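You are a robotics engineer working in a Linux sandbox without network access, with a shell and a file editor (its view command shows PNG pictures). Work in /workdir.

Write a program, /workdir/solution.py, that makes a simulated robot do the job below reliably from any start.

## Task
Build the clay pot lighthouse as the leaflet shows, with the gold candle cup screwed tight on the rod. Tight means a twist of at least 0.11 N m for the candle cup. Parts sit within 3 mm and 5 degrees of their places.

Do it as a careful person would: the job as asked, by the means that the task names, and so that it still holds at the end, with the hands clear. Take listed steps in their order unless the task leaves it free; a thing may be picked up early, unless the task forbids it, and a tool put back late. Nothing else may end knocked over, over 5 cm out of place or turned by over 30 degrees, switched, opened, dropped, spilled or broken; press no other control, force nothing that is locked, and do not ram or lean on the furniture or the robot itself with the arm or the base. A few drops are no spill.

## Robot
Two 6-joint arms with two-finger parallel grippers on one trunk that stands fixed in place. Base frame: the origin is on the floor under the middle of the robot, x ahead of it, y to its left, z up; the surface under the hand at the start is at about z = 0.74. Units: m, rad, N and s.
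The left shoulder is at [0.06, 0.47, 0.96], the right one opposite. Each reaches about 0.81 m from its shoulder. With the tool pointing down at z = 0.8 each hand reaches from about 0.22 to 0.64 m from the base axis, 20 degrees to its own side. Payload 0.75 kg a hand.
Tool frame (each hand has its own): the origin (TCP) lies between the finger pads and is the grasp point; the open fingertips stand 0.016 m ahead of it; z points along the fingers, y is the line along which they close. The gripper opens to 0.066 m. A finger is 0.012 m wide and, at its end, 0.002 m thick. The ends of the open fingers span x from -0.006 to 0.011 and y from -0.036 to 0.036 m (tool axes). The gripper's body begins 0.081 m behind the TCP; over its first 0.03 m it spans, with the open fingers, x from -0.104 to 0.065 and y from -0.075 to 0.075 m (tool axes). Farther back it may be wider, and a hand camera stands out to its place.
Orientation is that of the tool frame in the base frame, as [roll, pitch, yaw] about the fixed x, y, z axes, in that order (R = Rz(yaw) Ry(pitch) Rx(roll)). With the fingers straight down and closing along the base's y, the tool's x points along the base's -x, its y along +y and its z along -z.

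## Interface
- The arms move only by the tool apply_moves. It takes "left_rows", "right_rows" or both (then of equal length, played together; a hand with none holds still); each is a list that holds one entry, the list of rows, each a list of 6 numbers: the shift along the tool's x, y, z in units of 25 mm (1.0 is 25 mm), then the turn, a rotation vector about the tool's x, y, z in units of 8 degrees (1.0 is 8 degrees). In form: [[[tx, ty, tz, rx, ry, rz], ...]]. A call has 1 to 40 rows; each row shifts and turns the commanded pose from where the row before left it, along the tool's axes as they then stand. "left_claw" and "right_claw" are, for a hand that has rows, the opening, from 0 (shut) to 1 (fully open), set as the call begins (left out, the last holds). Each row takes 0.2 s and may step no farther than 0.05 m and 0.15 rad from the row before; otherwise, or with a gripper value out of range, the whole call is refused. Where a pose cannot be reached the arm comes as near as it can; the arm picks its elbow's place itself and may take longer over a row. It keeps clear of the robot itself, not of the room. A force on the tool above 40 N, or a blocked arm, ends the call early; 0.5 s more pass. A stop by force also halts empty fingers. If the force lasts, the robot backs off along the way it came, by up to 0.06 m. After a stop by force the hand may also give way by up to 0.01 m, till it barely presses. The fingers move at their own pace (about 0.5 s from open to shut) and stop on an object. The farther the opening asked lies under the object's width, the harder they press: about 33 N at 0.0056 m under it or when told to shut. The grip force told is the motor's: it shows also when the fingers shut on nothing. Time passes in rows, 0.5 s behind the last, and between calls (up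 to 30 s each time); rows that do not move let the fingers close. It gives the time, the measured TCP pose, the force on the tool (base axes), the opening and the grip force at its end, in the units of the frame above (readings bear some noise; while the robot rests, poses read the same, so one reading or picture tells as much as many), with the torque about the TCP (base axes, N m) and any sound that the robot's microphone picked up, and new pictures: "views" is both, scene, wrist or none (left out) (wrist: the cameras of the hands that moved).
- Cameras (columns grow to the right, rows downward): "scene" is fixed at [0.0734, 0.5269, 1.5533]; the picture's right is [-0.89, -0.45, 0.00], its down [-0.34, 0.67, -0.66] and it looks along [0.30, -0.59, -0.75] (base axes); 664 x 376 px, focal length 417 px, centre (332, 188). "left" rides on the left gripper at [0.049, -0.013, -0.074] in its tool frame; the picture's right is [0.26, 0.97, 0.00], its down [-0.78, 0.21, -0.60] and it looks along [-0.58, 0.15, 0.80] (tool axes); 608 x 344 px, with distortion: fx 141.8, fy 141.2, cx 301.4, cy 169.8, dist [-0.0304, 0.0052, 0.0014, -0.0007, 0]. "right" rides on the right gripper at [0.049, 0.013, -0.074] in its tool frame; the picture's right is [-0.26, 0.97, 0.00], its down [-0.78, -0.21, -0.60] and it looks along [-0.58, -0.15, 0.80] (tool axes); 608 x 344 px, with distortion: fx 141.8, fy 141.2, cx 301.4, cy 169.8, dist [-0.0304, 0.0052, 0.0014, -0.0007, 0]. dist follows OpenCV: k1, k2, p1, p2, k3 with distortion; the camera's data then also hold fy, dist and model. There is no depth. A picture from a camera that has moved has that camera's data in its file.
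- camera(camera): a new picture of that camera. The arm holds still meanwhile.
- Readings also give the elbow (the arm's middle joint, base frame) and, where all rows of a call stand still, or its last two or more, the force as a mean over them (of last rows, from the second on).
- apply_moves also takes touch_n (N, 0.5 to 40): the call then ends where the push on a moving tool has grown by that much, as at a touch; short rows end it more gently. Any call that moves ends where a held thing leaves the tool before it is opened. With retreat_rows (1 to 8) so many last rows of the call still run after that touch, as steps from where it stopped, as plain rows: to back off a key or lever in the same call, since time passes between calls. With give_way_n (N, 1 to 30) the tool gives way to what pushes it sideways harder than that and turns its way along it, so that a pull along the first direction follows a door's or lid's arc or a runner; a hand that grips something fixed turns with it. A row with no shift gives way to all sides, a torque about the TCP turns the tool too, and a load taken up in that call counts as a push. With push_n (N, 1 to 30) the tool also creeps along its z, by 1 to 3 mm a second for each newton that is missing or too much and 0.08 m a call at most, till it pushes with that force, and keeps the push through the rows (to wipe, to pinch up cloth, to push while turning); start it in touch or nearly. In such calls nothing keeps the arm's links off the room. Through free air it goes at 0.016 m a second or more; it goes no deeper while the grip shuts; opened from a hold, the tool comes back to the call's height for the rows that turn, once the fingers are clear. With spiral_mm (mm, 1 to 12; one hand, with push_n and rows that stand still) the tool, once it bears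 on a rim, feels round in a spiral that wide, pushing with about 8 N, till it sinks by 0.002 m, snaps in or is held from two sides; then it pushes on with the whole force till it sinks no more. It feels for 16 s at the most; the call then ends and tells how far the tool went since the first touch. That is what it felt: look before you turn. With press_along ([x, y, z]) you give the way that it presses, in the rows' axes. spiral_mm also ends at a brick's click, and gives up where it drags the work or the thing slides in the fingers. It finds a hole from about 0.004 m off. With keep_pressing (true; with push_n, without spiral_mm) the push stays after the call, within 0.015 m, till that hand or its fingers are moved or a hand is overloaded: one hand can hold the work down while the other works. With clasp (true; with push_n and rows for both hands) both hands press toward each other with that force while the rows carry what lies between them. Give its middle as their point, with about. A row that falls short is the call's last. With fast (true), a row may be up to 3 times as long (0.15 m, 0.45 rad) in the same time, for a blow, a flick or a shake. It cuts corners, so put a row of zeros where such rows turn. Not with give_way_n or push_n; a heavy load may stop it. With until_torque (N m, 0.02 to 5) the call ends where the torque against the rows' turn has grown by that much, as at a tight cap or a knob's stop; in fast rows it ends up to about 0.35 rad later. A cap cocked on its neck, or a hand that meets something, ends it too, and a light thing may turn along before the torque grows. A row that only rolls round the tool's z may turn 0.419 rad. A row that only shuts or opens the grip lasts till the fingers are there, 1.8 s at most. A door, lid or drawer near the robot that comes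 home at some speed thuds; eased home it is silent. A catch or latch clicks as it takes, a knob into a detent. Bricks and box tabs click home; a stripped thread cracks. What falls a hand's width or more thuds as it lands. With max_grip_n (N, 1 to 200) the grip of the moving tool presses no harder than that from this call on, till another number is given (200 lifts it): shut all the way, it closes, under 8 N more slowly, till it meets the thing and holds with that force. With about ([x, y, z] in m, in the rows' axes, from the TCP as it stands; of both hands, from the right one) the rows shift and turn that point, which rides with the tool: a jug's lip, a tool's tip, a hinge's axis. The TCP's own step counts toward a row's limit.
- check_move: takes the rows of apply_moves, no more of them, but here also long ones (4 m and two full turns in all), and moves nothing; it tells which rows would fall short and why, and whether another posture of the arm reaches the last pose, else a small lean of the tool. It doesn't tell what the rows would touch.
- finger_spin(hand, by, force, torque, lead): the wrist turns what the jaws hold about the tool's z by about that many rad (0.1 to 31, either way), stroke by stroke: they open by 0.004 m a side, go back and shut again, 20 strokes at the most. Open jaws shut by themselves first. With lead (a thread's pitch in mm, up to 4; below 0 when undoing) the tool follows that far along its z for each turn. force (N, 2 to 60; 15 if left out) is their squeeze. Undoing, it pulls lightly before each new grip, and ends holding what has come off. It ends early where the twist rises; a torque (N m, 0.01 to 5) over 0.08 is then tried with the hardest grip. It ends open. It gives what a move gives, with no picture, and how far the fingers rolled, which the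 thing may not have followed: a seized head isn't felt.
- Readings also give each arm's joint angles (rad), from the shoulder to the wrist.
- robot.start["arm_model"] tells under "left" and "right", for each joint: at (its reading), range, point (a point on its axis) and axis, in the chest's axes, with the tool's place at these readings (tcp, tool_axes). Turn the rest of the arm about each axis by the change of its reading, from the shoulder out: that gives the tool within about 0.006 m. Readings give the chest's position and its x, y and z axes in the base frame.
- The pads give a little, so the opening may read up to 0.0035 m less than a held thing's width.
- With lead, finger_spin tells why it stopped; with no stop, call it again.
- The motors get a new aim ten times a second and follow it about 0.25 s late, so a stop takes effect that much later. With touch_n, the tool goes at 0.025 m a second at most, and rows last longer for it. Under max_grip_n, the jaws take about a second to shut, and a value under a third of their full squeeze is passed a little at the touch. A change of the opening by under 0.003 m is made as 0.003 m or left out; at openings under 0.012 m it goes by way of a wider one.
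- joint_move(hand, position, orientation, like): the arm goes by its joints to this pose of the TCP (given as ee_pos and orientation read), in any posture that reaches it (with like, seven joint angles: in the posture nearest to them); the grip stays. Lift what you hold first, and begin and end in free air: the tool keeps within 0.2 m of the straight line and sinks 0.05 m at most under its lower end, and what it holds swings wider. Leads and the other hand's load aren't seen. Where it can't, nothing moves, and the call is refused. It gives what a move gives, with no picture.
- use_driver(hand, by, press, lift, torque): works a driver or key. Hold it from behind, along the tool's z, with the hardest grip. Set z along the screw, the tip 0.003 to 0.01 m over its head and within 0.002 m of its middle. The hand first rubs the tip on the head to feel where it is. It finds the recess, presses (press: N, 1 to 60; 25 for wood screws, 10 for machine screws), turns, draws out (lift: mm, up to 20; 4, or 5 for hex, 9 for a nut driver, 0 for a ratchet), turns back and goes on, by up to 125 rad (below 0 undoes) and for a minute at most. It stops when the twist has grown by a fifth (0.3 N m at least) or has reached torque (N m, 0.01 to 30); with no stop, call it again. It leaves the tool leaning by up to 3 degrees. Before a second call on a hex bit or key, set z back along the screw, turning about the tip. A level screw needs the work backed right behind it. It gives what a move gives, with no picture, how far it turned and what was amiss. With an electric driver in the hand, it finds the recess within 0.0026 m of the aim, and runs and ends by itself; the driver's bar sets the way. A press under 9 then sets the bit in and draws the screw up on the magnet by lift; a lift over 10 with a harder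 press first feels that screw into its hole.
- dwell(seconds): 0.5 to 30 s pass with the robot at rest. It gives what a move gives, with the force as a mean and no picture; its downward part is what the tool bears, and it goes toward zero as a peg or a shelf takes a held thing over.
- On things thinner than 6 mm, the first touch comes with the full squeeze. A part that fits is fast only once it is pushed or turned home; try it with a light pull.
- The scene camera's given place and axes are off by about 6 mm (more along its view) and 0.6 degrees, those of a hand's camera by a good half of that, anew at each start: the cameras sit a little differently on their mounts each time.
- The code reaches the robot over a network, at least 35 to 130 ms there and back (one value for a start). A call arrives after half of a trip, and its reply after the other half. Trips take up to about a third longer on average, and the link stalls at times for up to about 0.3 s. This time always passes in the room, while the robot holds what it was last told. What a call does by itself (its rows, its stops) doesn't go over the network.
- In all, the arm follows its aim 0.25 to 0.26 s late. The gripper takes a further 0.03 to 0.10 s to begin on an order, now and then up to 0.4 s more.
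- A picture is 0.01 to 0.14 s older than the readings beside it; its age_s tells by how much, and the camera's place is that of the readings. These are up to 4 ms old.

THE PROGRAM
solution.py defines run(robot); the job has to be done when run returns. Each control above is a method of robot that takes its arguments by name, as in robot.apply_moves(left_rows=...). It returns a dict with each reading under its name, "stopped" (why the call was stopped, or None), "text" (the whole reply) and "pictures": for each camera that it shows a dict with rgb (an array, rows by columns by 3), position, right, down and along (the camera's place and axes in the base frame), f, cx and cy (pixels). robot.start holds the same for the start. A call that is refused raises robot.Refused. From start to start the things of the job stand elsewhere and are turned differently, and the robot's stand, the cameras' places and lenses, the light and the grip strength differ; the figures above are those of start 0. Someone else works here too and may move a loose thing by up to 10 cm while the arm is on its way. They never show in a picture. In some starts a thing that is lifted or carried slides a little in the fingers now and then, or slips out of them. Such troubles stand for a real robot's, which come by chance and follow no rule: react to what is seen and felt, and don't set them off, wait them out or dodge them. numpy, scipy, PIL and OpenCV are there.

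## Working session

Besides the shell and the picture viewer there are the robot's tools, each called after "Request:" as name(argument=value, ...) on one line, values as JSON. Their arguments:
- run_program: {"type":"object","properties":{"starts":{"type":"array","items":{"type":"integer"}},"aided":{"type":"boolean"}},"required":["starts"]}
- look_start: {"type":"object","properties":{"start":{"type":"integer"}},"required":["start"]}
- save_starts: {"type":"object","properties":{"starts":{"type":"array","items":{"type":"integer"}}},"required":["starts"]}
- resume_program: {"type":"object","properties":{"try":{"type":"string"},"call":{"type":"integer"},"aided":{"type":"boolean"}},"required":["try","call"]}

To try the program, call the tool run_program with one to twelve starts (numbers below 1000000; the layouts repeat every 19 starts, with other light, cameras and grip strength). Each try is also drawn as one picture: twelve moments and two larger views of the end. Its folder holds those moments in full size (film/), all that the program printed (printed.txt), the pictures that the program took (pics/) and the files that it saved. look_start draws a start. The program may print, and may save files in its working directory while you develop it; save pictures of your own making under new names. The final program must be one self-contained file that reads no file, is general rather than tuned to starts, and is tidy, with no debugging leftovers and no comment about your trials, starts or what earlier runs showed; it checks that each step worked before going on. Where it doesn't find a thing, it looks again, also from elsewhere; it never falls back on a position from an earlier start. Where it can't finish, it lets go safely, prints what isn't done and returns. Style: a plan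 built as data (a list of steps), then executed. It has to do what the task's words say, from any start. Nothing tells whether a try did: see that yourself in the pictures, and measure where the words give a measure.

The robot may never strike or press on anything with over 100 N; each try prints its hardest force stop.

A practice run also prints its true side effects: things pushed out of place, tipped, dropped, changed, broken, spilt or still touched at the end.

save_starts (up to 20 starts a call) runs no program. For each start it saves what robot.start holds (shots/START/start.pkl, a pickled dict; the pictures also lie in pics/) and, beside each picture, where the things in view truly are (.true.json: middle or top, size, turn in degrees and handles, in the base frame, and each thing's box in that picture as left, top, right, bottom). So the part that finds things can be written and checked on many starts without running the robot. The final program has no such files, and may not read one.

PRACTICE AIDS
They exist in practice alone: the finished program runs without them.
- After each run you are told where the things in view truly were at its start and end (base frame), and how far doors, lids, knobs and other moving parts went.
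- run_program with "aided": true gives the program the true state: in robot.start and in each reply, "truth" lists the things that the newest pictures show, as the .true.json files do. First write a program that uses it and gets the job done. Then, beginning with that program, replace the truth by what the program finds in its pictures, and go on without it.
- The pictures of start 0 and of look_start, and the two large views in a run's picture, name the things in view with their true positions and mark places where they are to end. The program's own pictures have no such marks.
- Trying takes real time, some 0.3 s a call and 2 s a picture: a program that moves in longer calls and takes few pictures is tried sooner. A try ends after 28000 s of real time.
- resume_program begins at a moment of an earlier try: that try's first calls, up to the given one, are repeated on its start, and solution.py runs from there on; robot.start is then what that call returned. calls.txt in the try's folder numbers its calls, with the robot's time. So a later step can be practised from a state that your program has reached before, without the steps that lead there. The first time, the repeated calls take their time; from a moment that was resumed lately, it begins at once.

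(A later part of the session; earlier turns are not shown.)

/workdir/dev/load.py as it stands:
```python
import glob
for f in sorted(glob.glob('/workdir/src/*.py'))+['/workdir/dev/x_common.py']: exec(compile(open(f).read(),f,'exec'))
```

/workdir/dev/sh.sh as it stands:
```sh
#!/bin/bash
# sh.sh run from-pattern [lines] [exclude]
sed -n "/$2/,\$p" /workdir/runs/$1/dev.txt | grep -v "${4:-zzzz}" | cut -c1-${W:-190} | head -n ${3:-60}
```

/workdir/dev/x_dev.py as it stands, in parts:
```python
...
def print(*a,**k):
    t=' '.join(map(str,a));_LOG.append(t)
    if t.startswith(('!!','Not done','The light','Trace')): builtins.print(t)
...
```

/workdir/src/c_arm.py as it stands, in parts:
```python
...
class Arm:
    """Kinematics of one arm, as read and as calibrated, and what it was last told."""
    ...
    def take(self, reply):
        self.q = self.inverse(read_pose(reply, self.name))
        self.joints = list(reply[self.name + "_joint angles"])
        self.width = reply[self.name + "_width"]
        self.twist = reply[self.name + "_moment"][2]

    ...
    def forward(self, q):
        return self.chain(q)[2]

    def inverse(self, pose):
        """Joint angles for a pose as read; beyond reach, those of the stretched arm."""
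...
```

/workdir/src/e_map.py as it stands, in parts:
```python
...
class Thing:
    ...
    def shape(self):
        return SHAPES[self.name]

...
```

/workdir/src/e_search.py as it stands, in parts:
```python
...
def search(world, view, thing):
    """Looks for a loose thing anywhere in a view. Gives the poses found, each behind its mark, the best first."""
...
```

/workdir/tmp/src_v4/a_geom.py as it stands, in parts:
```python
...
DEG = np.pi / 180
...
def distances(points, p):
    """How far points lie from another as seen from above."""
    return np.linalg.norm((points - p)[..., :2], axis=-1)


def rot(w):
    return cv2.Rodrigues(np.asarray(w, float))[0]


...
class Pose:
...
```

```bash
cd /workdir; grep -n '!!\|Could not\|Trace' runs/025_*/dev.txt | cut -c1-200; dev/sh.sh 025_start55 "== 8" 70 trim
```

```text
runs/025_start38/dev.txt:14:!! set up the base: stopped in row 5 (right hand): the force on the tool passed its limit at 40 N (the readings are from after the stop); the commanded pose is now the meas
runs/025_start38/dev.txt:15:Could not set up the base: stopped in row 5 (right hand): the force on the tool passed its limit at 40 N (the readings are from after the stop); the commanded pose is now t
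runs/025_start38/dev.txt:19:!! set up the base: stopped in row 5 (right hand): the arm was blocked; the commanded pose is now the measured one @45
runs/025_start38/dev.txt:20:Could not set up the base: stopped in row 5 (right hand): the arm was blocked; the commanded pose is now the measured one
runs/025_start39/dev.txt:14:!! set up the base: stopped in row 6 (left hand): the arm was blocked; the commanded pose is now the measured one @41
runs/025_start39/dev.txt:15:Could not set up the base: stopped in row 6 (left hand): the arm was blocked; the commanded pose is now the measured one
runs/025_start39/dev.txt:322:!! put the roof on the tube: the roof does not sit at its place @653
runs/025_start39/dev.txt:323:Could not put the roof on the tube: the roof does not sit at its place
runs/025_start44/dev.txt:13:!! set up the base: stopped in row 7 (right hand): the force on the tool passed its limit at 40 N (the readings are from after the stop); the commanded pose is now the meas
runs/025_start44/dev.txt:14:Could not set up the base: stopped in row 7 (right hand): the force on the tool passed its limit at 40 N (the readings are from after the stop); the commanded pose is now t
runs/025_start44/dev.txt:36:!! put on the red pot: the tower has moved @69
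runs/025_start44/dev.txt:37:Could not put on the red pot: the tower has moved
runs/025_start55/dev.txt:290:!! put the candle in the cup: a pose is out of reach @653
runs/025_start55/dev.txt:291:Could not put the candle in the cup: a pose is out of reach
runs/025_start55/dev.txt:292:Could not put the candle in the cup: a pose is out of reach
runs/025_start55/dev.txt:293:Could not put the candle in the cup: a pose is out of reach
runs/025_start55/dev.txt:294:Could not put the candle in the cup: a pose is out of reach
runs/025_start56/dev.txt:338:!! put the roof on the tube: stopped in row 1 (right hand): the held thing left the tool; the commanded pose is now the measured one @703
runs/025_start56/dev.txt:339:Could not put the roof on the tube: stopped in row 1 (right hand): the held thing left the tool; the commanded pose is now the measured one
== 8 put the candle in the cup @523 t=744.4
  pick candle left lean 15 turn -50 score 1.84 @523
   look 528 approach l:red+1.00 l:bas+0.95 l:whi+0.90 l:can+0.83 l:blu+0.86 l:sau+0.84 l:cup+0.97
   look 532 pick l:can+0.85 l:red+1.00 l:bas+0.81 l:whi+0.99 l:blu+0.81 l:sau-0.22
   look 537 pick l:can+0.72
   look 541 check_hold l:can+0.98 l:red+0.93 l:whi+0.88 l:blu+0.88 l:sau+0.86 l:cup+1.00
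      candle vs base est [-3.1 136.7 3.9] true [-4.0 137.0 3.0] tilt 2.9/1 inhand [5.1 0.2 26.8] [-17.5 1.0 -54.6] w 0.0368
   look 546 watch r:blu+1.00 r:sau+0.93 r:cup+0.88 r:whi+1.00 r:bas+0.89 r:red+1.00 r:can+1.00 r:roo+0.87
      candle vs base est [-0.7 0.1 143.5] true [0.0 0.0 142.0] tilt 0.3/2 inhand [5.6 0.1 25.9] [-17.9 0.6 -54.4] w 0.0368
   look 547 check_hold l:can+0.95 l:cup+0.83 l:roo+0.86 l:sau+0.80 l:blu+1.00 l:whi+0.91 l:bas+0.80 l:red+0.93 r:blu+1.00 r:sau+0.96 r:cup+0.82 r:whi+1.00 r:bas+0.94 r:red+1.00 r:can+0.76 r:
      candle vs base est [-0.6 0.8 144.3] true [0.0 0.0 142.0] tilt 3.2/2 inhand [6.3 0.3 25.0] [-19.7 -1.5 -53.8] w 0.0368
   look 549 check_hold l:can+1.00 l:cup+0.90 l:sau+0.78 l:blu+1.00 l:whi+0.94 l:bas+0.75 l:red+0.91 r:blu+0.96 r:sau+0.96 r:cup+0.78 r:whi+1.00 r:bas+0.90 r:can+1.00 r:red+1.00
      candle vs base est [-0.2 1.1 129.8] true [0.0 1.0 127.0] tilt 0.5/4 inhand [6.3 0.4 25.1] [-19.5 -2.0 -53.8] w 0.0368
   look 552 check_hold l:can+0.98 l:cup+0.89 l:sau+0.83 l:blu+1.00 l:whi+0.92 l:bas+0.79 l:red+0.90 r:blu+0.95 r:sau+0.94 r:cup+0.79 r:whi+1.00 r:bas+0.90 r:can+1.00 r:red+1.00
      candle vs base est [-0.2 2.1 114.0] true [0.0 1.0 111.0] tilt 1.1/5 inhand [6.1 0.4 25.1] [-18.6 -1.6 -54.2] w 0.0368
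   look 554 check_hold l:can+0.97 l:cup+0.98 l:sau+0.83 l:blu+1.00 l:whi+0.90 l:bas+0.78 l:red+0.88 r:blu+0.95 r:sau+0.92 r:cup+0.81 r:whi+1.00 r:bas+0.89 r:can+0.98 r:red+1.00
      candle vs base est [-0.4 0.6 114.6] true [0.0 0.0 112.0] tilt 2.0/5 inhand [6.1 0.3 25.1] [-18.5 -1.4 -54.2] w 0.0368
   dip False moved [0.6 -1.5 -4.4] left 3.0 @558
   look 563 check_hold l:can+0.92 l:cup+0.98 l:sau+0.84 l:blu+1.00 l:whi+0.96 l:bas+0.82 l:red+0.90 r:blu+0.91 r:sau+0.94 r:cup+0.64 r:whi+1.00 r:bas+0.85 r:can+1.00 r:red+1.00
      candle vs base est [0.4 -0.2 116.1] true [1.0 -1.0 114.0] tilt 2.7/6 inhand [6.1 0.3 25.0] [-18.5 -1.5 -54.2] w 0.0368
   look 568 check_hold l:can+0.97 l:cup+1.00 l:sau+0.86 l:blu+1.00 l:whi+0.91 l:bas+0.73 l:red+0.83 r:blu+0.95 r:sau+0.93 r:cup+0.72 r:whi+1.00 r:bas+0.85 r:can+0.98 r:red+1.00
      candle vs base est [-0.4 0.9 114.0] true [0.0 0.0 112.0] tilt 2.6/6 inhand [6.1 0.3 24.9] [-18.4 -1.5 -54.2] w 0.0368
   look 572 check_hold l:can+0.97 l:cup+0.98 l:sau+0.85 l:blu+1.00 l:whi+0.92 l:bas+0.77 l:red+0.89 r:blu+0.95 r:sau+0.94 r:cup+0.80 r:whi+1.00 r:bas+0.83 r:can+1.00 r:red+1.00
      candle vs base est [-0.8 0.9 115.4] true [0.0 0.0 113.0] tilt 2.7/6 inhand [6.2 0.2 24.8] [-18.7 -1.5 -54.2] w 0.0368
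   dip False moved [0.3 0.2 -7.1] left 1.1 @577
   look 580 check_hold l:can+0.95 l:cup+0.96 l:sau+0.84 l:blu+1.00 l:whi+0.87 l:bas+0.78 l:red+0.87 r:blu+0.95 r:sau+0.94 r:cup+0.75 r:whi+0.93 r:bas+0.83 r:can+1.00 r:red+1.00
      candle vs base est [-1.1 2.1 115.7] true [-1.0 1.0 113.0] tilt 2.4/6 inhand [6.4 0.2 24.6] [-19.1 -1.6 -54.0] w 0.0368
   look 589 check_hold l:can+1.00 l:cup+0.92 l:sau+0.85 l:blu+1.00 l:whi+0.92 l:bas+0.78 l:red+0.88 r:blu+0.98 r:sau+0.90 r:cup+0.75 r:whi+1.00 r:bas+0.87 r:can+1.00 r:red+1.00
      candle vs base est [0.7 1.1 115.6] true [1.0 0.0 113.0] tilt 2.8/7 inhand [6.4 0.2 24.5] [-19.1 -1.6 -54.0] w 0.0368
   look 591 check_hold l:can+0.98 l:cup+0.90 l:sau+0.83 l:blu+1.00 l:whi+0.94 l:bas+0.78 l:red+0.88 r:blu+0.95 r:sau+0.93 r:cup+0.69 r:whi+1.00 r:bas+0.85 r:can+1.00 r:red+1.00
      candle vs base est [-0.1 2.0 113.5] true [1.0 1.0 111.0] tilt 2.9/6 inhand [6.3 0.3 24.6] [-18.8 -1.6 -54.1] w 0.0368
   dip False moved [2.1 -1.8 -4.9] left 4.4 @599
   look 604 check_hold l:can+0.98 l:cup+0.81 l:sau+0.83 l:blu+1.00 l:whi+0.92 l:bas+0.84 l:red+0.90 r:blu+0.95 r:sau+0.91 r:cup+0.73 r:whi+1.00 r:bas+0.83 r:can+0.77 r:red+1.00
      candle vs base est [3.4 0.2 119.5] true [4.0 -1.0 117.0] tilt 6.0/10 inhand [6.1 0.3 24.4] [-17.5 -2.0 -54.5] w 0.0368
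   look 614 check_hold l:can+0.95 l:cup+0.87 l:sau+0.76 l:blu+1.00 l:whi+0.92 l:bas+0.83 l:red+0.91 r:blu+0.91 r:sau+0.94 r:cup+0.85 r:whi+1.00 r:bas+0.85 r:red+1.00 r:can+0.97
      candle vs base est [-0.3 -0.6 123.6] true [1.0 -2.0 121.0] tilt 1.2/5 inhand [6.0 0.3 24.4] [-17.3 -2.3 -54.6] w 0.0368
   look 619 check_hold l:can+0.97 l:cup+0.92 l:sau+0.76 l:blu+1.00 l:whi+0.94 l:bas+0.79 l:red+0.87 r:blu+0.97 r:sau+0.91 r:cup+0.76 r:whi+0.98 r:bas+0.85 r:can+1.00 r:red+1.00
      candle vs base est [-0.8 0.5 116.7] true [0.0 -1.0 114.0] tilt 1.1/4 inhand [5.9 0.3 24.5] [-16.7 -2.1 -54.8] w 0.0368
   dip False moved [0.4 -0.8 -6.8] left 2.8 @624
   look 627 check_hold l:can+0.95 l:cup+0.94 l:sau+0.76 l:blu+1.00 l:whi+0.96 l:bas+0.81 l:red+0.87 r:blu+0.95 r:sau+0.94 r:cup+0.71 r:whi+1.00 r:bas+0.87 r:can+1.00 r:red+1.00
      candle vs base est [-1.3 -0.8 116.8] true [-1.0 -1.0 115.0] tilt 3.8/9 inhand [5.3 0.2 24.4] [-14.0 -2.2 -55.5] w 0.0368
   look 636 check_hold l:can+0.94 l:cup+0.88 l:sau+0.87 l:blu+0.97 l:whi+0.96 l:bas+0.82 l:red+0.89 r:blu+0.98 r:sau+0.96 r:cup+0.78 r:whi+1.00 r:bas+0.86 r:can+0.87 r:red+1.00
      candle vs base est [0.5 -0.8 117.7] true [1.0 -1.0 116.0] tilt 1.1/6 inhand [5.1 0.2 24.4] [-13.4 -2.5 -55.7] w 0.0368
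   look 642 check_hold l:can+0.94 l:cup+0.96 l:sau+0.83 l:blu+1.00 l:whi+0.89 l:bas+0.83 l:red+0.87 r:blu+0.95 r:sau+0.93 r:cup+0.76 r:whi+1.00 r:bas+0.85 r:can+1.00 r:red+1.00
      candle vs base est [-0.3 -0.4 116.1] true [0.0 0.0 114.0] tilt 0.7/6 inhand [5.2 0.2 24.3] [-13.5 -2.5 -55.6] w 0.0368
   dip False moved [-0.0 -0.1 -6.6] left 2.4 @646
   look 653 check_hold l:can+0.98 l:cup+0.87 l:sau+0.81 l:blu+1.00 l:whi+0.85 l:bas+0.83 l:red+0.91 r:blu+0.95 r:sau+0.91 r:cup+0.64 r:whi+1.00 r:bas+0.85 r:can+0.86 r:red+1.00
      candle vs base est [-1.4 1.3 113.6] true [0.0 1.0 111.0] tilt 5.0/10 inhand [4.6 0.2 24.1] [-9.2 -2.5 -56.5] w 0.0368
!! put the candle in the cup: a pose is out of reach @653
Could not put the candle in the cup: a pose is out of reach
Could not put the candle in the cup: a pose is out of reach
Could not put the candle in the cup: a pose is out of reach
Could not put the candle in the cup: a pose is out of reach
  set_down candle [0.323 0.099 0.749] @653
   look 656 check_hold l:can+0.95 l:roo+0.77 l:bas+0.94
      candle vs base est [-38.8 160.4 3.3] true [-38.0 161.0 1.0] tilt 0.3/5 inhand [4.7 0.0 24.1] [-8.9 -2.5 -56.6] w 0.0365
   look 658 check_hold l:can+1.00 l:roo+0.65 l:bas+0.74
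      candle vs base est [-40.1 162.9 -54.7] true [-39.0 163.0 -57.0] tilt 0.7/4 inhand [4.7 -0.0 24.2] [-8.7 -2.4 -56.6] w 0.0365
   dip False moved [1.8 -2.4 -0.7] left 2.3 @661
   release candle foot 1.8 true [0.749, 0.783] @661
   look 665 set_down l:can+0.93 l:roo+0.69 l:red+1.00 l:bas+0.86 l:whi+0.81 l:blu+0.75 l:sau-0.42
Not done: put the candle in the cup; put the tube over the candle; put the roof on the tube; draw the hands back
```

```bash
cd /workdir; for s in 44 38 39; do echo "--- $s"; W=170 dev/sh.sh 025_start$s "== 1" 26 trim; done
```

```text
--- 44
== 1 set up the base @20 t=27.4
  pick base right lean 15 turn 0 score 2.00 @20
   look 25 approach r:cup+0.74 r:blu+0.98 r:bas+0.89 r:whi+0.85 r:tub+0.97
   look 27 pick r:cup+0.68 r:bas+0.86 r:blu+0.93 r:whi+0.72 r:tub+0.98
   look 32 pick r:bas+0.81
   look 36 check_hold r:bas+0.87 r:cup+0.83 r:blu+0.92 r:whi+0.85 r:tub+0.97
      base vs base est [0.0 0.0 0.0] true [0.0 0.0 0.0] tilt 1.4/1 inhand [30.3 0.4 122.2] [-12.8 -0.6 -55.9] w 0.0056
  set_down base [ 0.368 -0.056  0.749] @36
   # 37 apply_moves {'stopped': 'stopped in row 7 (right hand): the force on the tool passed its limit at 40 N (the readings are from after the stop); the commanded pose 
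!! set up the base: stopped in row 7 (right hand): the force on the tool passed its limit at 40 N (the readings are from after the stop); the commanded pose is now the me
Could not set up the base: stopped in row 7 (right hand): the force on the tool passed its limit at 40 N (the readings are from after the stop); the commanded pose is now
== 1 set up the base @40 t=67.4
  set_down base [ 0.376 -0.064  0.749] @40
   look 43 check_hold r:bas+0.87 r:whi+0.70
      base vs base est [0.0 0.0 0.0] true [0.0 0.0 0.0] tilt 0.5/3 inhand [28.9 0.5 122.7] [-11.0 -1.3 -56.2] w 0.0056
   look 45 check_hold r:bas+0.86 r:whi+0.86
      base vs base est [0.0 0.0 0.0] true [0.0 0.0 0.0] tilt 0.9/4 inhand [29.0 0.4 123.1] [-10.6 -1.0 -56.3] w 0.0056
   dip True moved [0.0 0.0 0.0] left -0.7 @46
   release base foot -1.2 true [0.749, 0.91] @46
   look 50 set_down r:blu+0.93 r:cup+0.73 r:red+1.00 r:bas+0.89 r:whi+0.79
  truth  | err bas6 red8 whi5 blu6 sau5 cup8 can5 tub8 roo5
== 2 put on the red pot @50 t=82.4
  pick red left lean 25 turn 70 score 1.71 @50
   look 55 approach l:red+0.99 l:cup+0.84
   look 58 pick l:red+0.96 l:cup+0.63
   look 61 pick l:red+0.98
--- 38
== 1 set up the base @20 t=27.5
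  pick base right lean 20 turn 0 score 1.86 @20
   look 25 approach r:blu+1.00 r:bas+0.94 r:red+0.99 r:tub+0.93
   look 31 pick r:blu+1.00 r:bas+0.88 r:red+0.96 r:cup+0.95 r:tub+0.92
   look 35 pick r:bas+0.86
   look 40 check_hold r:bas+0.91 r:blu+1.00 r:red+0.94 r:tub+0.94
      base vs base est [0.0 0.0 0.0] true [0.0 0.0 0.0] tilt 3.1/3 inhand [43.7 0.5 119.2] [-21.0 -0.8 -53.3] w 0.0056
  set_down base [ 0.416 -0.088  0.749] @40
   # 41 apply_moves {'stopped': 'stopped in row 5 (right hand): the force on the tool passed its limit at 40 N (the readings are from after the stop); the commanded pose 
!! set up the base: stopped in row 5 (right hand): the force on the tool passed its limit at 40 N (the readings are from after the stop); the commanded pose is now the me
Could not set up the base: stopped in row 5 (right hand): the force on the tool passed its limit at 40 N (the readings are from after the stop); the commanded pose is now
== 1 set up the base @44 t=71.8
  set_down base [ 0.416 -0.088  0.749] @44
   # 45 apply_moves {'stopped': 'stopped in row 5 (right hand): the arm was blocked; the commanded pose is now the measured one', 'stopped in row 5 (right hand)': 'the ar
!! set up the base: stopped in row 5 (right hand): the arm was blocked; the commanded pose is now the measured one @45
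Could not set up the base: stopped in row 5 (right hand): the arm was blocked; the commanded pose is now the measured one
== 1 set up the base @48 t=76.5
  set_down base [ 0.416 -0.088  0.749] @48
   look 51 check_hold r:bas-0.93+0.90 r:red+1.00 r:tub+0.99 r:can+0.89 r:sau+0.91 r:roo+0.93
      base vs base est [0.0 0.0 0.0] true [0.0 0.0 0.0] tilt 3.6/6 inhand [32.3 0.3 122.3] [-17.3 -0.8 -54.6] w 0.0056
   look 53 check_hold r:bas+0.92 r:can+0.95 r:tub+1.00 r:roo+0.94 r:sau+0.80
      base vs base est [0.0 0.0 0.0] true [0.0 0.0 0.0] tilt 0.3/2 inhand [32.2 0.3 122.7] [-16.6 -0.8 -54.8] w 0.0056
   dip False moved [2.9 1.3 -0.3] left 0.2 @58
   release base foot -0.3 true [0.749, 0.91] @58
   look 62 set_down r:bas+0.88 r:can+0.87 r:tub+0.98 r:roo+0.93 r:sau+0.84
  truth  | err bas4 red3 whi6 blu4 sau8 cup3 can3 tub3 roo5
--- 39
== 1 set up the base @20 t=27.8
  pick base left lean 20 turn 0 score 1.94 @20
   look 25 approach l:roo+0.91 l:bas+0.94 l:blu+1.00 l:red+0.91
   look 30 pick l:bas+0.91 l:roo+0.97 l:blu+0.95 l:red+0.91
   look 35 pick l:bas+0.87
   look 40 check_hold l:bas+0.82 l:roo+0.91 l:blu+1.00 l:red+0.83
      base vs base est [0.0 0.0 0.0] true [0.0 0.0 0.0] tilt 1.3/1 inhand [41.3 0.1 119.9] [-18.9 -0.9 -54.1] w 0.0054
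  set_down base [ 0.328 -0.032  0.749] @40
   # 41 apply_moves {'stopped': 'stopped in row 6 (left hand): the arm was blocked; the commanded pose is now the measured one', 'stopped in row 6 (left hand)': 'the arm 
!! set up the base: stopped in row 6 (left hand): the arm was blocked; the commanded pose is now the measured one @41
Could not set up the base: stopped in row 6 (left hand): the arm was blocked; the commanded pose is now the measured one
== 1 set up the base @44 t=69.5
  set_down base [ 0.32  -0.024  0.749] @44
   look 47 check_hold l:bas+0.89 l:blu+0.89 l:red+0.96
      base vs base est [0.0 0.0 0.0] true [0.0 0.0 0.0] tilt 0.3/2 inhand [39.8 -0.0 120.3] [-18.0 -0.6 -54.4] w 0.0054
   look 49 check_hold l:bas+0.83
      base vs base est [0.0 0.0 0.0] true [0.0 0.0 0.0] tilt 1.1/2 inhand [39.8 -0.1 120.4] [-18.0 -0.5 -54.4] w 0.0054
   dip True moved [0.0 0.0 0.0] left -0.9 @50
   release base foot -1.4 true [0.749, 0.91] @50
   look 54 set_down l:roo+0.89 l:blu+1.00 l:bas+0.79 l:red+0.98
  truth  | err bas3 red0 whi0 blu1 sau2 cup1 can3 tub1 roo1
== 2 put on the red pot @54 t=84.4
  pick red left lean 25 turn -50 score 1.71 @54
   look 57 approach l:roo+0.68 l:blu+1.00 l:red+0.90 l:bas+0.84 l:whi+0.81
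   look 61 pick l:roo+0.85 l:red+0.93 l:blu+1.00 l:whi+0.88
   look 70 pick l:red+0.98
```

```bash
cd /workdir; cat > dev/calls.py <<'E'
import pickle,sys,numpy as np
exec(open('/workdir/dev/load.py').read())
L=pickle.load(open(f'/workdir/runs/{sys.argv[1]}/log.pkl','rb'));side=sys.argv[2];a,b=map(int,sys.argv[3:5])
arm=Arm(side,L[0][2])
for i in range(a,b+1):
    k,kw,r=L[i];arm.take(r);rows=kw.get(side+'_rows',[[]])[0]
    T={t['name'][-4:]:(t['centre'],t['tilt']) for t in r.get('truth',[]) or [] if any(w in t['name'] for w in sys.argv[5:])}
    print(i,k[:5],len(rows),'q',np.round(arm.q,3),'p',r[side+'_ee_pos'],'F',r[side+'_contact_force'],'w',arm.width,(r['stopped'] or '')[:50],T or '')
    if r['stopped']: print(np.round(rows,2))
E
python3 dev/calls.py 025_start44 right 32 43 base; python3 dev/calls.py 025_start39 left 36 45 base;  python3 dev/calls.py 025_start38 right 36 50 base
```

```text
32 apply 1 q [ 0.769  0.729  1.107  0.012  1.039 -0.021] p [0.4803, -0.0608, 0.8724] F [5.8, 7.0, -2.4] w 0.066  {'base': ([0.48, -0.058, 0.83], 0)}
33 apply 5 q [ 0.769  0.726  1.112  0.005  1.043 -0.021] p [0.4796, -0.063, 0.8719] F [8.7, 8.5, 0.1] w 0.0056  {'base': ([0.481, -0.059, 0.83], 0)}
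34 apply 14 q [ 0.77   0.706  0.859  0.013  1.348 -0.03 ] p [0.4786, -0.0608, 0.9565] F [-9.6, -9.7, -7.9] w 0.0056  {'base': ([0.48, -0.059, 0.914], 1)}
35 apply 3 q [ 0.769  0.705  0.843  0.015  1.36  -0.022] p [0.4791, -0.0603, 0.9621] F [7.2, 8.3, -4.6] w 0.0056  {'base': ([0.48, -0.058, 0.92], 1)}
36 apply 1 q [ 0.769  0.705  0.842  0.016  1.361 -0.022] p [0.4792, -0.0603, 0.9623] F [6.8, 6.6, -4.2] w 0.0056  {'base': ([0.48, -0.058, 0.92], 1)}
37 apply 11 q [ 0.838  0.7    1.051  0.006  1.291 -0.02 ] p [0.4298, -0.0574, 0.8981] F [-7.7, -7.7, -6.5] w 0.0056 stopped in row 7 (right hand): the force on the to {'base': ([0.427, -0.059, 0.856], 8)}
[[ 0.25  0.1   0.5   0.02  0.21 -0.05]
 [ 0.25  0.45 -0.12 -0.03  0.02 -0.14]
 [ 0.27  0.45 -0.1  -0.03  0.02 -0.14]
 [ 0.28  0.44 -0.1  -0.03  0.02 -0.14]
 [ 0.3   0.44 -0.1  -0.03  0.02 -0.14]
 [ 0.32  0.43 -0.09 -0.03  0.02 -0.14]
 [ 0.33  0.42 -0.08 -0.03  0.02 -0.14]
 [ 0.34  0.42 -0.08 -0.03  0.02 -0.14]
 [ 0.21  0.25 -0.04 -0.02  0.01 -0.09]
 [ 0.1   0.12 -0.02 -0.01  0.01 -0.04]
 [ 0.04  0.05 -0.01 -0.    0.   -0.02]]
38 apply 0 q [ 0.837  0.701  1.048  0.006  1.293 -0.021] p [0.4303, -0.0575, 0.8986] F [-8.1, -8.3, -6.9] w 0.0056  {'base': ([0.428, -0.059, 0.857], 8)}
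39 apply 0 q [ 0.837  0.702  1.046  0.006  1.294 -0.021] p [0.4306, -0.0575, 0.8989] F [-6.8, -7.3, -7.0] w 0.0056  {'base': ([0.428, -0.059, 0.857], 8)}
40 joint 0 q [ 0.837  0.702  1.049  0.006  1.291 -0.021] p [0.4305, -0.0576, 0.8978] F [1.8, 2.3, -3.2] w 0.0056  {'base': ([0.428, -0.059, 0.856], 8)}
41 apply 9 q [ 0.907  0.462  1.279 -0.     1.22  -0.023] p [0.3796, -0.0616, 0.9542] F [8.5, 9.7, -3.7] w 0.0056  {'base': ([0.38, -0.061, 0.912], 3)}
42 joint 0 q [ 0.907  0.462  1.28  -0.     1.22  -0.023] p [0.3795, -0.0616, 0.9543] F [7.9, 10.6, -5.2] w 0.0056  {'base': ([0.38, -0.061, 0.912], 3)}
43 apply 1 q [ 0.907  0.461  1.28  -0.     1.22  -0.023] p [0.3794, -0.0616, 0.9544] F [8.4, 9.3, -5.0] w 0.0056  {'base': ([0.38, -0.061, 0.912], 3)}
36 apply 5 q [ 0.853  0.758  1.071 -0.045  0.931  0.013] p [0.4695, 0.0125, 0.8749] F [4.9, -5.4, 0.5] w 0.0054  {'base': ([0.475, 0.017, 0.83], 0)}
37 apply 13 q [ 0.854  0.73   0.836 -0.053  1.224  0.005] p [0.4706, 0.0144, 0.958] F [-9.3, 10.2, -8.1] w 0.0054  {'base': ([0.475, 0.019, 0.913], 2)}
38 apply 3 q [ 0.853  0.728  0.827 -0.045  1.234  0.012] p [0.4695, 0.0138, 0.9615] F [-2.3, 1.7, -9.7] w 0.0054  {'base': ([0.474, 0.018, 0.916], 2)}
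39 apply 3 q [ 0.852  0.727  0.823 -0.055  1.227  0.011] p [0.4727, 0.0139, 0.9642] F [0.3, -0.8, -9.7] w 0.0054  {'base': ([0.478, 0.018, 0.919], 1)}
40 apply 1 q [ 0.852  0.725  0.824 -0.054  1.226  0.01 ] p [0.4726, 0.0137, 0.965] F [0.6, -1.1, -8.6] w 0.0054  {'base': ([0.478, 0.018, 0.92], 1)}
41 apply 9 q [ 0.974  0.722  1.016 -0.039  1.158  0.002] p [0.396, -0.0119, 0.902] F [-3.6, 5.0, -4.8] w 0.0054 stopped in row 6 (left hand): the arm was blocked; {'base': ([0.398, -0.004, 0.858], 7)}
[[ 0.33 -0.17  0.49  0.02  0.2   0.02]
 [ 0.21 -1.02 -0.21  0.15 -0.    0.27]
 [ 0.24 -1.01 -0.19  0.15  0.    0.27]
 [ 0.25 -1.   -0.18  0.15  0.    0.27]
 [ 0.27 -0.98 -0.17  0.15  0.    0.27]
 [ 0.29 -0.98 -0.16  0.15  0.01  0.27]
 [ 0.18 -0.58 -0.09  0.09  0.    0.16]
 [ 0.08 -0.27 -0.04  0.04  0.    0.08]
 [ 0.04 -0.12 -0.02  0.02  0.    0.03]]
42 joint 0 q [ 0.974  0.722  1.026 -0.039  1.15   0.003] p [0.3953, -0.011, 0.8988] F [3.9, -5.9, -3.2] w 0.0054  {'base': ([0.397, -0.003, 0.855], 7)}
43 apply 0 q [ 0.974  0.723  1.024 -0.039  1.153  0.003] p [0.3952, -0.0109, 0.8987] F [2.2, -3.6, -3.4] w 0.0054  {'base': ([0.397, -0.003, 0.855], 7)}
44 apply 0 q [ 0.974  0.723  1.026 -0.039  1.152  0.003] p [0.3951, -0.0108, 0.8984] F [1.8, -2.6, -3.7] w 0.0054  {'base': ([0.396, -0.003, 0.855], 7)}
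45 apply 9 q [ 1.105  0.495  1.225 -0.027  1.081 -0.004] p [0.3152, -0.0265, 0.9624] F [6.1, -11.7, -4.0] w 0.0054  {'base': ([0.319, -0.022, 0.918], 2)}
36 apply 5 q [ 0.85   0.804  0.982 -0.049  0.995 -0.062] p [0.4765, -0.0087, 0.8743] F [4.9, 5.9, 0.8] w 0.0056  {'base': ([0.48, -0.008, 0.83], 0)}
37 apply 14 q [ 0.845  0.807  0.697 -0.037  1.325 -0.073] p [0.4764, -0.0117, 0.9542] F [-9.8, -9.6, -8.4] w 0.0056  {'base': ([0.478, -0.011, 0.909], 3)}
38 apply 4 q [ 0.848  0.807  0.672 -0.044  1.344 -0.069] p [0.4764, -0.0111, 0.9619] F [7.4, 9.0, -5.4] w 0.0056  {'base': ([0.478, -0.01, 0.917], 2)}
39 apply 3 q [ 0.847  0.804  0.704 -0.038  1.323 -0.064] p [0.4751, -0.0117, 0.9537] F [16.0, 17.8, -2.6] w 0.0056  {'base': ([0.476, -0.011, 0.909], 3)}
40 apply 1 q [ 0.847  0.803  0.705 -0.038  1.323 -0.064] p [0.475, -0.0118, 0.9538] F [16.3, 18.1, -3.6] w 0.0056  {'base': ([0.476, -0.011, 0.909], 3)}
41 apply 17 q [ 0.846  0.795  0.852 -0.048  1.267 -0.057] p [0.4651, -0.0264, 0.9104] F [-8.3, -11.0, -7.2] w 0.0056 stopped in row 5 (right hand): the force on the to {'base': ([0.464, -0.029, 0.865], 7)}
[[ 0.22 -0.02  0.33  0.03  0.11  0.01]
 [ 0.15 -0.02 -0.16  0.01 -0.03  0.  ]
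 [ 0.17 -0.02 -0.15  0.01 -0.02  0.  ]
 [ 0.19 -0.01 -0.15  0.01 -0.02 -0.  ]
 [ 0.21 -0.01 -0.14  0.01 -0.02 -0.  ]
 [ 0.22 -0.   -0.14  0.01 -0.02 -0.  ]
 [ 0.24 -0.01 -0.14  0.01 -0.02 -0.  ]
 [ 0.26 -0.   -0.13  0.01 -0.02 -0.  ]
 [ 0.28 -0.   -0.13  0.01 -0.02 -0.  ]
 [ 0.29  0.   -0.12  0.01 -0.02 -0.  ]
 [ 0.3   0.   -0.12  0.01 -0.02 -0.  ]
 [ 0.32  0.   -0.12  0.01 -0.02 -0.01]
 [ 0.34  0.01 -0.12  0.01 -0.02 -0.01]
 [ 0.36  0.01 -0.11  0.01 -0.02 -0.01]
 [ 0.22  0.01 -0.06  0.   -0.01 -0.  ]
 [ 0.1   0.   -0.03  0.   -0.01 -0.  ]
 [ 0.04  0.   -0.01  0.   -0.   -0.  ]]
42 apply 0 q [ 0.845  0.794  0.85  -0.047  1.267 -0.057] p [0.4654, -0.0263, 0.9114] F [-6.3, -7.3, -6.1] w 0.0056  {'base': ([0.464, -0.029, 0.866], 7)}
43 apply 0 q [ 0.845  0.794  0.85  -0.047  1.267 -0.057] p [0.4655, -0.0263, 0.9113] F [-6.0, -6.5, -5.5] w 0.0056  {'base': ([0.464, -0.029, 0.866], 7)}
44 joint 0 q [ 0.845  0.793  0.852 -0.047  1.267 -0.058] p [0.4653, -0.0267, 0.9112] F [4.4, 5.2, -4.7] w 0.0056  {'base': ([0.464, -0.029, 0.866], 7)}
45 apply 14 q [ 0.845  0.765  1.001 -0.052  1.205 -0.053] p [0.4518, -0.0428, 0.8804] F [-7.8, -9.9, -6.6] w 0.0056 stopped in row 5 (right hand): the arm was blocked {'base': ([0.451, -0.046, 0.835], 6)}
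[[-0.1  -0.06 -0.54  0.04 -0.16  0.02]
 [ 0.15 -0.02 -0.33  0.01 -0.09 -0.  ]
 [ 0.17 -0.09 -0.31  0.02 -0.08  0.02]
 [ 0.18 -0.01 -0.3   0.01 -0.08 -0.  ]
 [ 0.2  -0.01 -0.3   0.01 -0.08 -0.  ]
 [ 0.22 -0.01 -0.29  0.01 -0.08 -0.  ]
 [ 0.24 -0.   -0.28  0.01 -0.08 -0.  ]
 [ 0.25 -0.   -0.28  0.01 -0.08 -0.  ]
 [ 0.27 -0.   -0.27  0.01 -0.08 -0.  ]
 [ 0.29  0.   -0.26  0.01 -0.08 -0.  ]
 [ 0.3   0.   -0.26  0.01 -0.08 -0.  ]
 [ 0.19  0.   -0.15  0.01 -0.05 -0.  ]
 [ 0.09  0.   -0.07  0.   -0.02 -0.  ]
 [ 0.04  0.   -0.03  0.   -0.01 -0.  ]]
46 apply 0 q [ 0.845  0.765  1.    -0.052  1.205 -0.053] p [0.4518, -0.0427, 0.8803] F [-5.7, -6.4, -4.6] w 0.0056  {'base': ([0.451, -0.046, 0.835], 6)}
47 apply 0 q [ 0.845  0.765  1.    -0.052  1.205 -0.053] p [0.4519, -0.0427, 0.8803] F [-6.2, -6.6, -3.9] w 0.0056  {'base': ([0.451, -0.046, 0.835], 6)}
48 joint 0 q [ 0.845  0.765  1.001 -0.052  1.204 -0.053] p [0.4518, -0.0428, 0.8802] F [7.3, 7.4, -3.5] w 0.0056  {'base': ([0.451, -0.046, 0.835], 6)}
49 apply 13 q [ 0.839  0.322  1.477 -0.061  0.989 -0.051] p [0.4105, -0.0947, 0.9705] F [7.9, 9.2, -4.8] w 0.0056  {'base': ([0.415, -0.091, 0.926], 6)}
50 joint 0 q [ 0.839  0.322  1.477 -0.061  0.989 -0.051] p [0.4105, -0.0948, 0.9706] F [7.7, 7.5, -4.8] w 0.0056  {'base': ([0.415, -0.091, 0.926], 6)}
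```

```bash
cd /workdir; cat > tmp/t.py <<'E'
import pickle,sys,numpy as np,re,glob
exec(open('/workdir/dev/load.py').read())
for d in sorted(glob.glob('runs/02[345]_start*')):
    t=open(d+'/dev.txt').read();m=re.search(r'pick base (\w+) lean (\d+) turn (\S+).*@(\d+)',t)
    if not m: continue
    side=m[1];a=int(m[4]);b=int(re.search(r'release base.*@(\d+)',t)[1])
    L=pickle.load(open(d+'/log.pkl','rb'));arm=Arm(side,L[0][2]);aim=arm.aim;out=[];held=False
    for i in range(1,b):
        k,kw,r=L[i];arm.take(r)
        if k=='joint_move' and kw['hand']==side: aim=Pose(np.array(kw['position']),Rotation.from_euler('xyz',kw['orientation']).as_matrix())
        for row in kw.get(side+'_rows',[[]])[0]: aim=aim@Pose(np.array(row[:3])*.025,rot(np.array(row[3:])*8*DEG))
        if r['stopped']: aim=arm.forward(arm.q)
        if i>a and arm.width<.01 and len(kw.get(side+'_rows',[[]])[0])>2 and len(out)<5:
            lag=arm.inverse(aim)-arm.q;out.append('r%.3f q1 %.2f lag %+.3f%s'%(distances(arm.forward(arm.q).p,arm.shoulder),arm.q[1],lag[1],'!' if r['stopped'] else ''))
    print(d[5:],side[0],m[2],' | '.join(out),flush=True)
E
python3 tmp/t.py
```

```text
023_start2 r 15 r0.557 q1 0.63 lag -0.049 | r0.556 q1 0.59 lag -0.064 | r0.556 q1 0.58 lag -0.072 | r0.525 q1 0.44 lag -0.067 | r0.524 q1 0.52 lag -0.016
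023_start7 l 15 r0.549 q1 0.60 lag -0.006 | r0.548 q1 0.54 lag -0.068 | r0.550 q1 0.52 lag -0.071 | r0.527 q1 0.43 lag -0.070 | r0.524 q1 0.50 lag -0.012
024_start0 r 25 r0.617 q1 0.75 lag -0.051 | r0.617 q1 0.70 lag -0.067 | r0.617 q1 0.69 lag -0.072 | r0.509 q1 0.29 lag -0.060 | r0.508 q1 0.40 lag -0.013
024_start1 l 20 r0.613 q1 0.75 lag -0.028 | r0.614 q1 0.73 lag -0.026 | r0.611 q1 0.73 lag -0.070 | r0.613 q1 0.72 lag -0.080 | r0.566 q1 0.49 lag -0.067
024_start10 r 15 r0.531 q1 0.54 lag -0.038 | r0.531 q1 0.47 lag -0.063 | r0.534 q1 0.46 lag -0.065 | r0.529 q1 0.45 lag -0.056 | r0.528 q1 0.54 lag -0.013
024_start11 l 15 r0.588 q1 0.73 lag -0.029 | r0.587 q1 0.71 lag -0.022 | r0.588 q1 0.71 lag -0.065 | r0.589 q1 0.71 lag -0.078 | r0.506 q1 0.38 lag -0.067
024_start12 r 15 r0.547 q1 0.59 lag -0.027 | r0.545 q1 0.53 lag -0.063 | r0.546 q1 0.52 lag -0.069 | r0.511 q1 0.40 lag -0.061 | r0.510 q1 0.48 lag -0.014
024_start13 l 15 r0.587 q1 0.71 lag -0.026 | r0.589 q1 0.68 lag -0.022 | r0.591 q1 0.68 lag -0.063 | r0.590 q1 0.67 lag -0.070 | r0.515 q1 0.40 lag -0.062
024_start14 r 25 
024_start6 r 15 r0.586 q1 0.72 lag -0.052 | r0.584 q1 0.70 lag -0.025 | r0.584 q1 0.70 lag -0.068 | r0.583 q1 0.68 lag -0.069 | r0.513 q1 0.38 lag -0.065
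024_start8 r 20 r0.603 q1 0.77 lag -0.048 | r0.604 q1 0.75 lag -0.023 | r0.603 q1 0.75 lag -0.067 | r0.605 q1 0.73 lag -0.068 | r0.506 q1 0.35 lag -0.058
024_start9 r 15 r0.559 q1 0.62 lag -0.048 | r0.560 q1 0.56 lag -0.070 | r0.560 q1 0.55 lag -0.077 | r0.539 q1 0.48 lag -0.063 | r0.536 q1 0.55 lag -0.011
025_start38 r 20 r0.621 q1 0.80 lag -0.046 | r0.619 q1 0.81 lag -0.024 | r0.619 q1 0.81 lag -0.067 | r0.618 q1 0.80 lag -0.079 | r0.600 q1 0.79 lag -0.000!
025_start39 l 20 r0.614 q1 0.76 lag -0.048 | r0.613 q1 0.73 lag -0.020 | r0.613 q1 0.73 lag -0.062 | r0.615 q1 0.73 lag -0.073 | r0.588 q1 0.72 lag -0.000!
025_start40 r 15 r0.557 q1 0.62 lag -0.025 | r0.553 q1 0.57 lag -0.060 | r0.555 q1 0.56 lag -0.068 | r0.529 q1 0.46 lag -0.066 | r0.527 q1 0.53 lag -0.012
025_start44 r 15 r0.584 q1 0.73 lag -0.047 | r0.585 q1 0.71 lag -0.020 | r0.586 q1 0.70 lag -0.062 | r0.554 q1 0.70 lag +0.000! | r0.519 q1 0.46 lag -0.069
025_start45 l 15 r0.548 q1 0.58 lag -0.005 | r0.546 q1 0.52 lag -0.061 | r0.546 q1 0.52 lag -0.071 | r0.531 q1 0.48 lag -0.066 | r0.530 q1 0.55 lag -0.011
025_start52 r 25 r0.619 q1 0.73 lag -0.048 | r0.617 q1 0.69 lag -0.067 | r0.618 q1 0.68 lag -0.076 | r0.599 q1 0.61 lag -0.069 | r0.598 q1 0.67 lag -0.022
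025_start55 l 20 r0.597 q1 0.70 lag -0.052 | r0.596 q1 0.66 lag -0.073 | r0.595 q1 0.64 lag -0.073 | r0.601 q1 0.67 lag -0.024 | r0.599 q1 0.72 lag -0.013
025_start56 r 20 r0.585 q1 0.70 lag -0.025 | r0.583 q1 0.66 lag -0.064 | r0.584 q1 0.64 lag -0.069 | r0.604 q1 0.75 lag -0.024 | r0.603 q1 0.78 lag -0.023
```

```bash
cd /workdir; python3 dev/see.py 025_start55 549 r candle 9; cp tmp/see.png tmp/a.png; python3 dev/see.py 025_start55 549 l candle 5; python3 - <<'E'
import cv2,numpy as np
a,b=cv2.imread('tmp/a.png'),cv2.imread('tmp/see.png');w=min(a.shape[1],b.shape[1]);cv2.imwrite('tmp/see.png',np.vstack([a[:,:w],b[:,:w]]))
E
```

```text
(no output)
```

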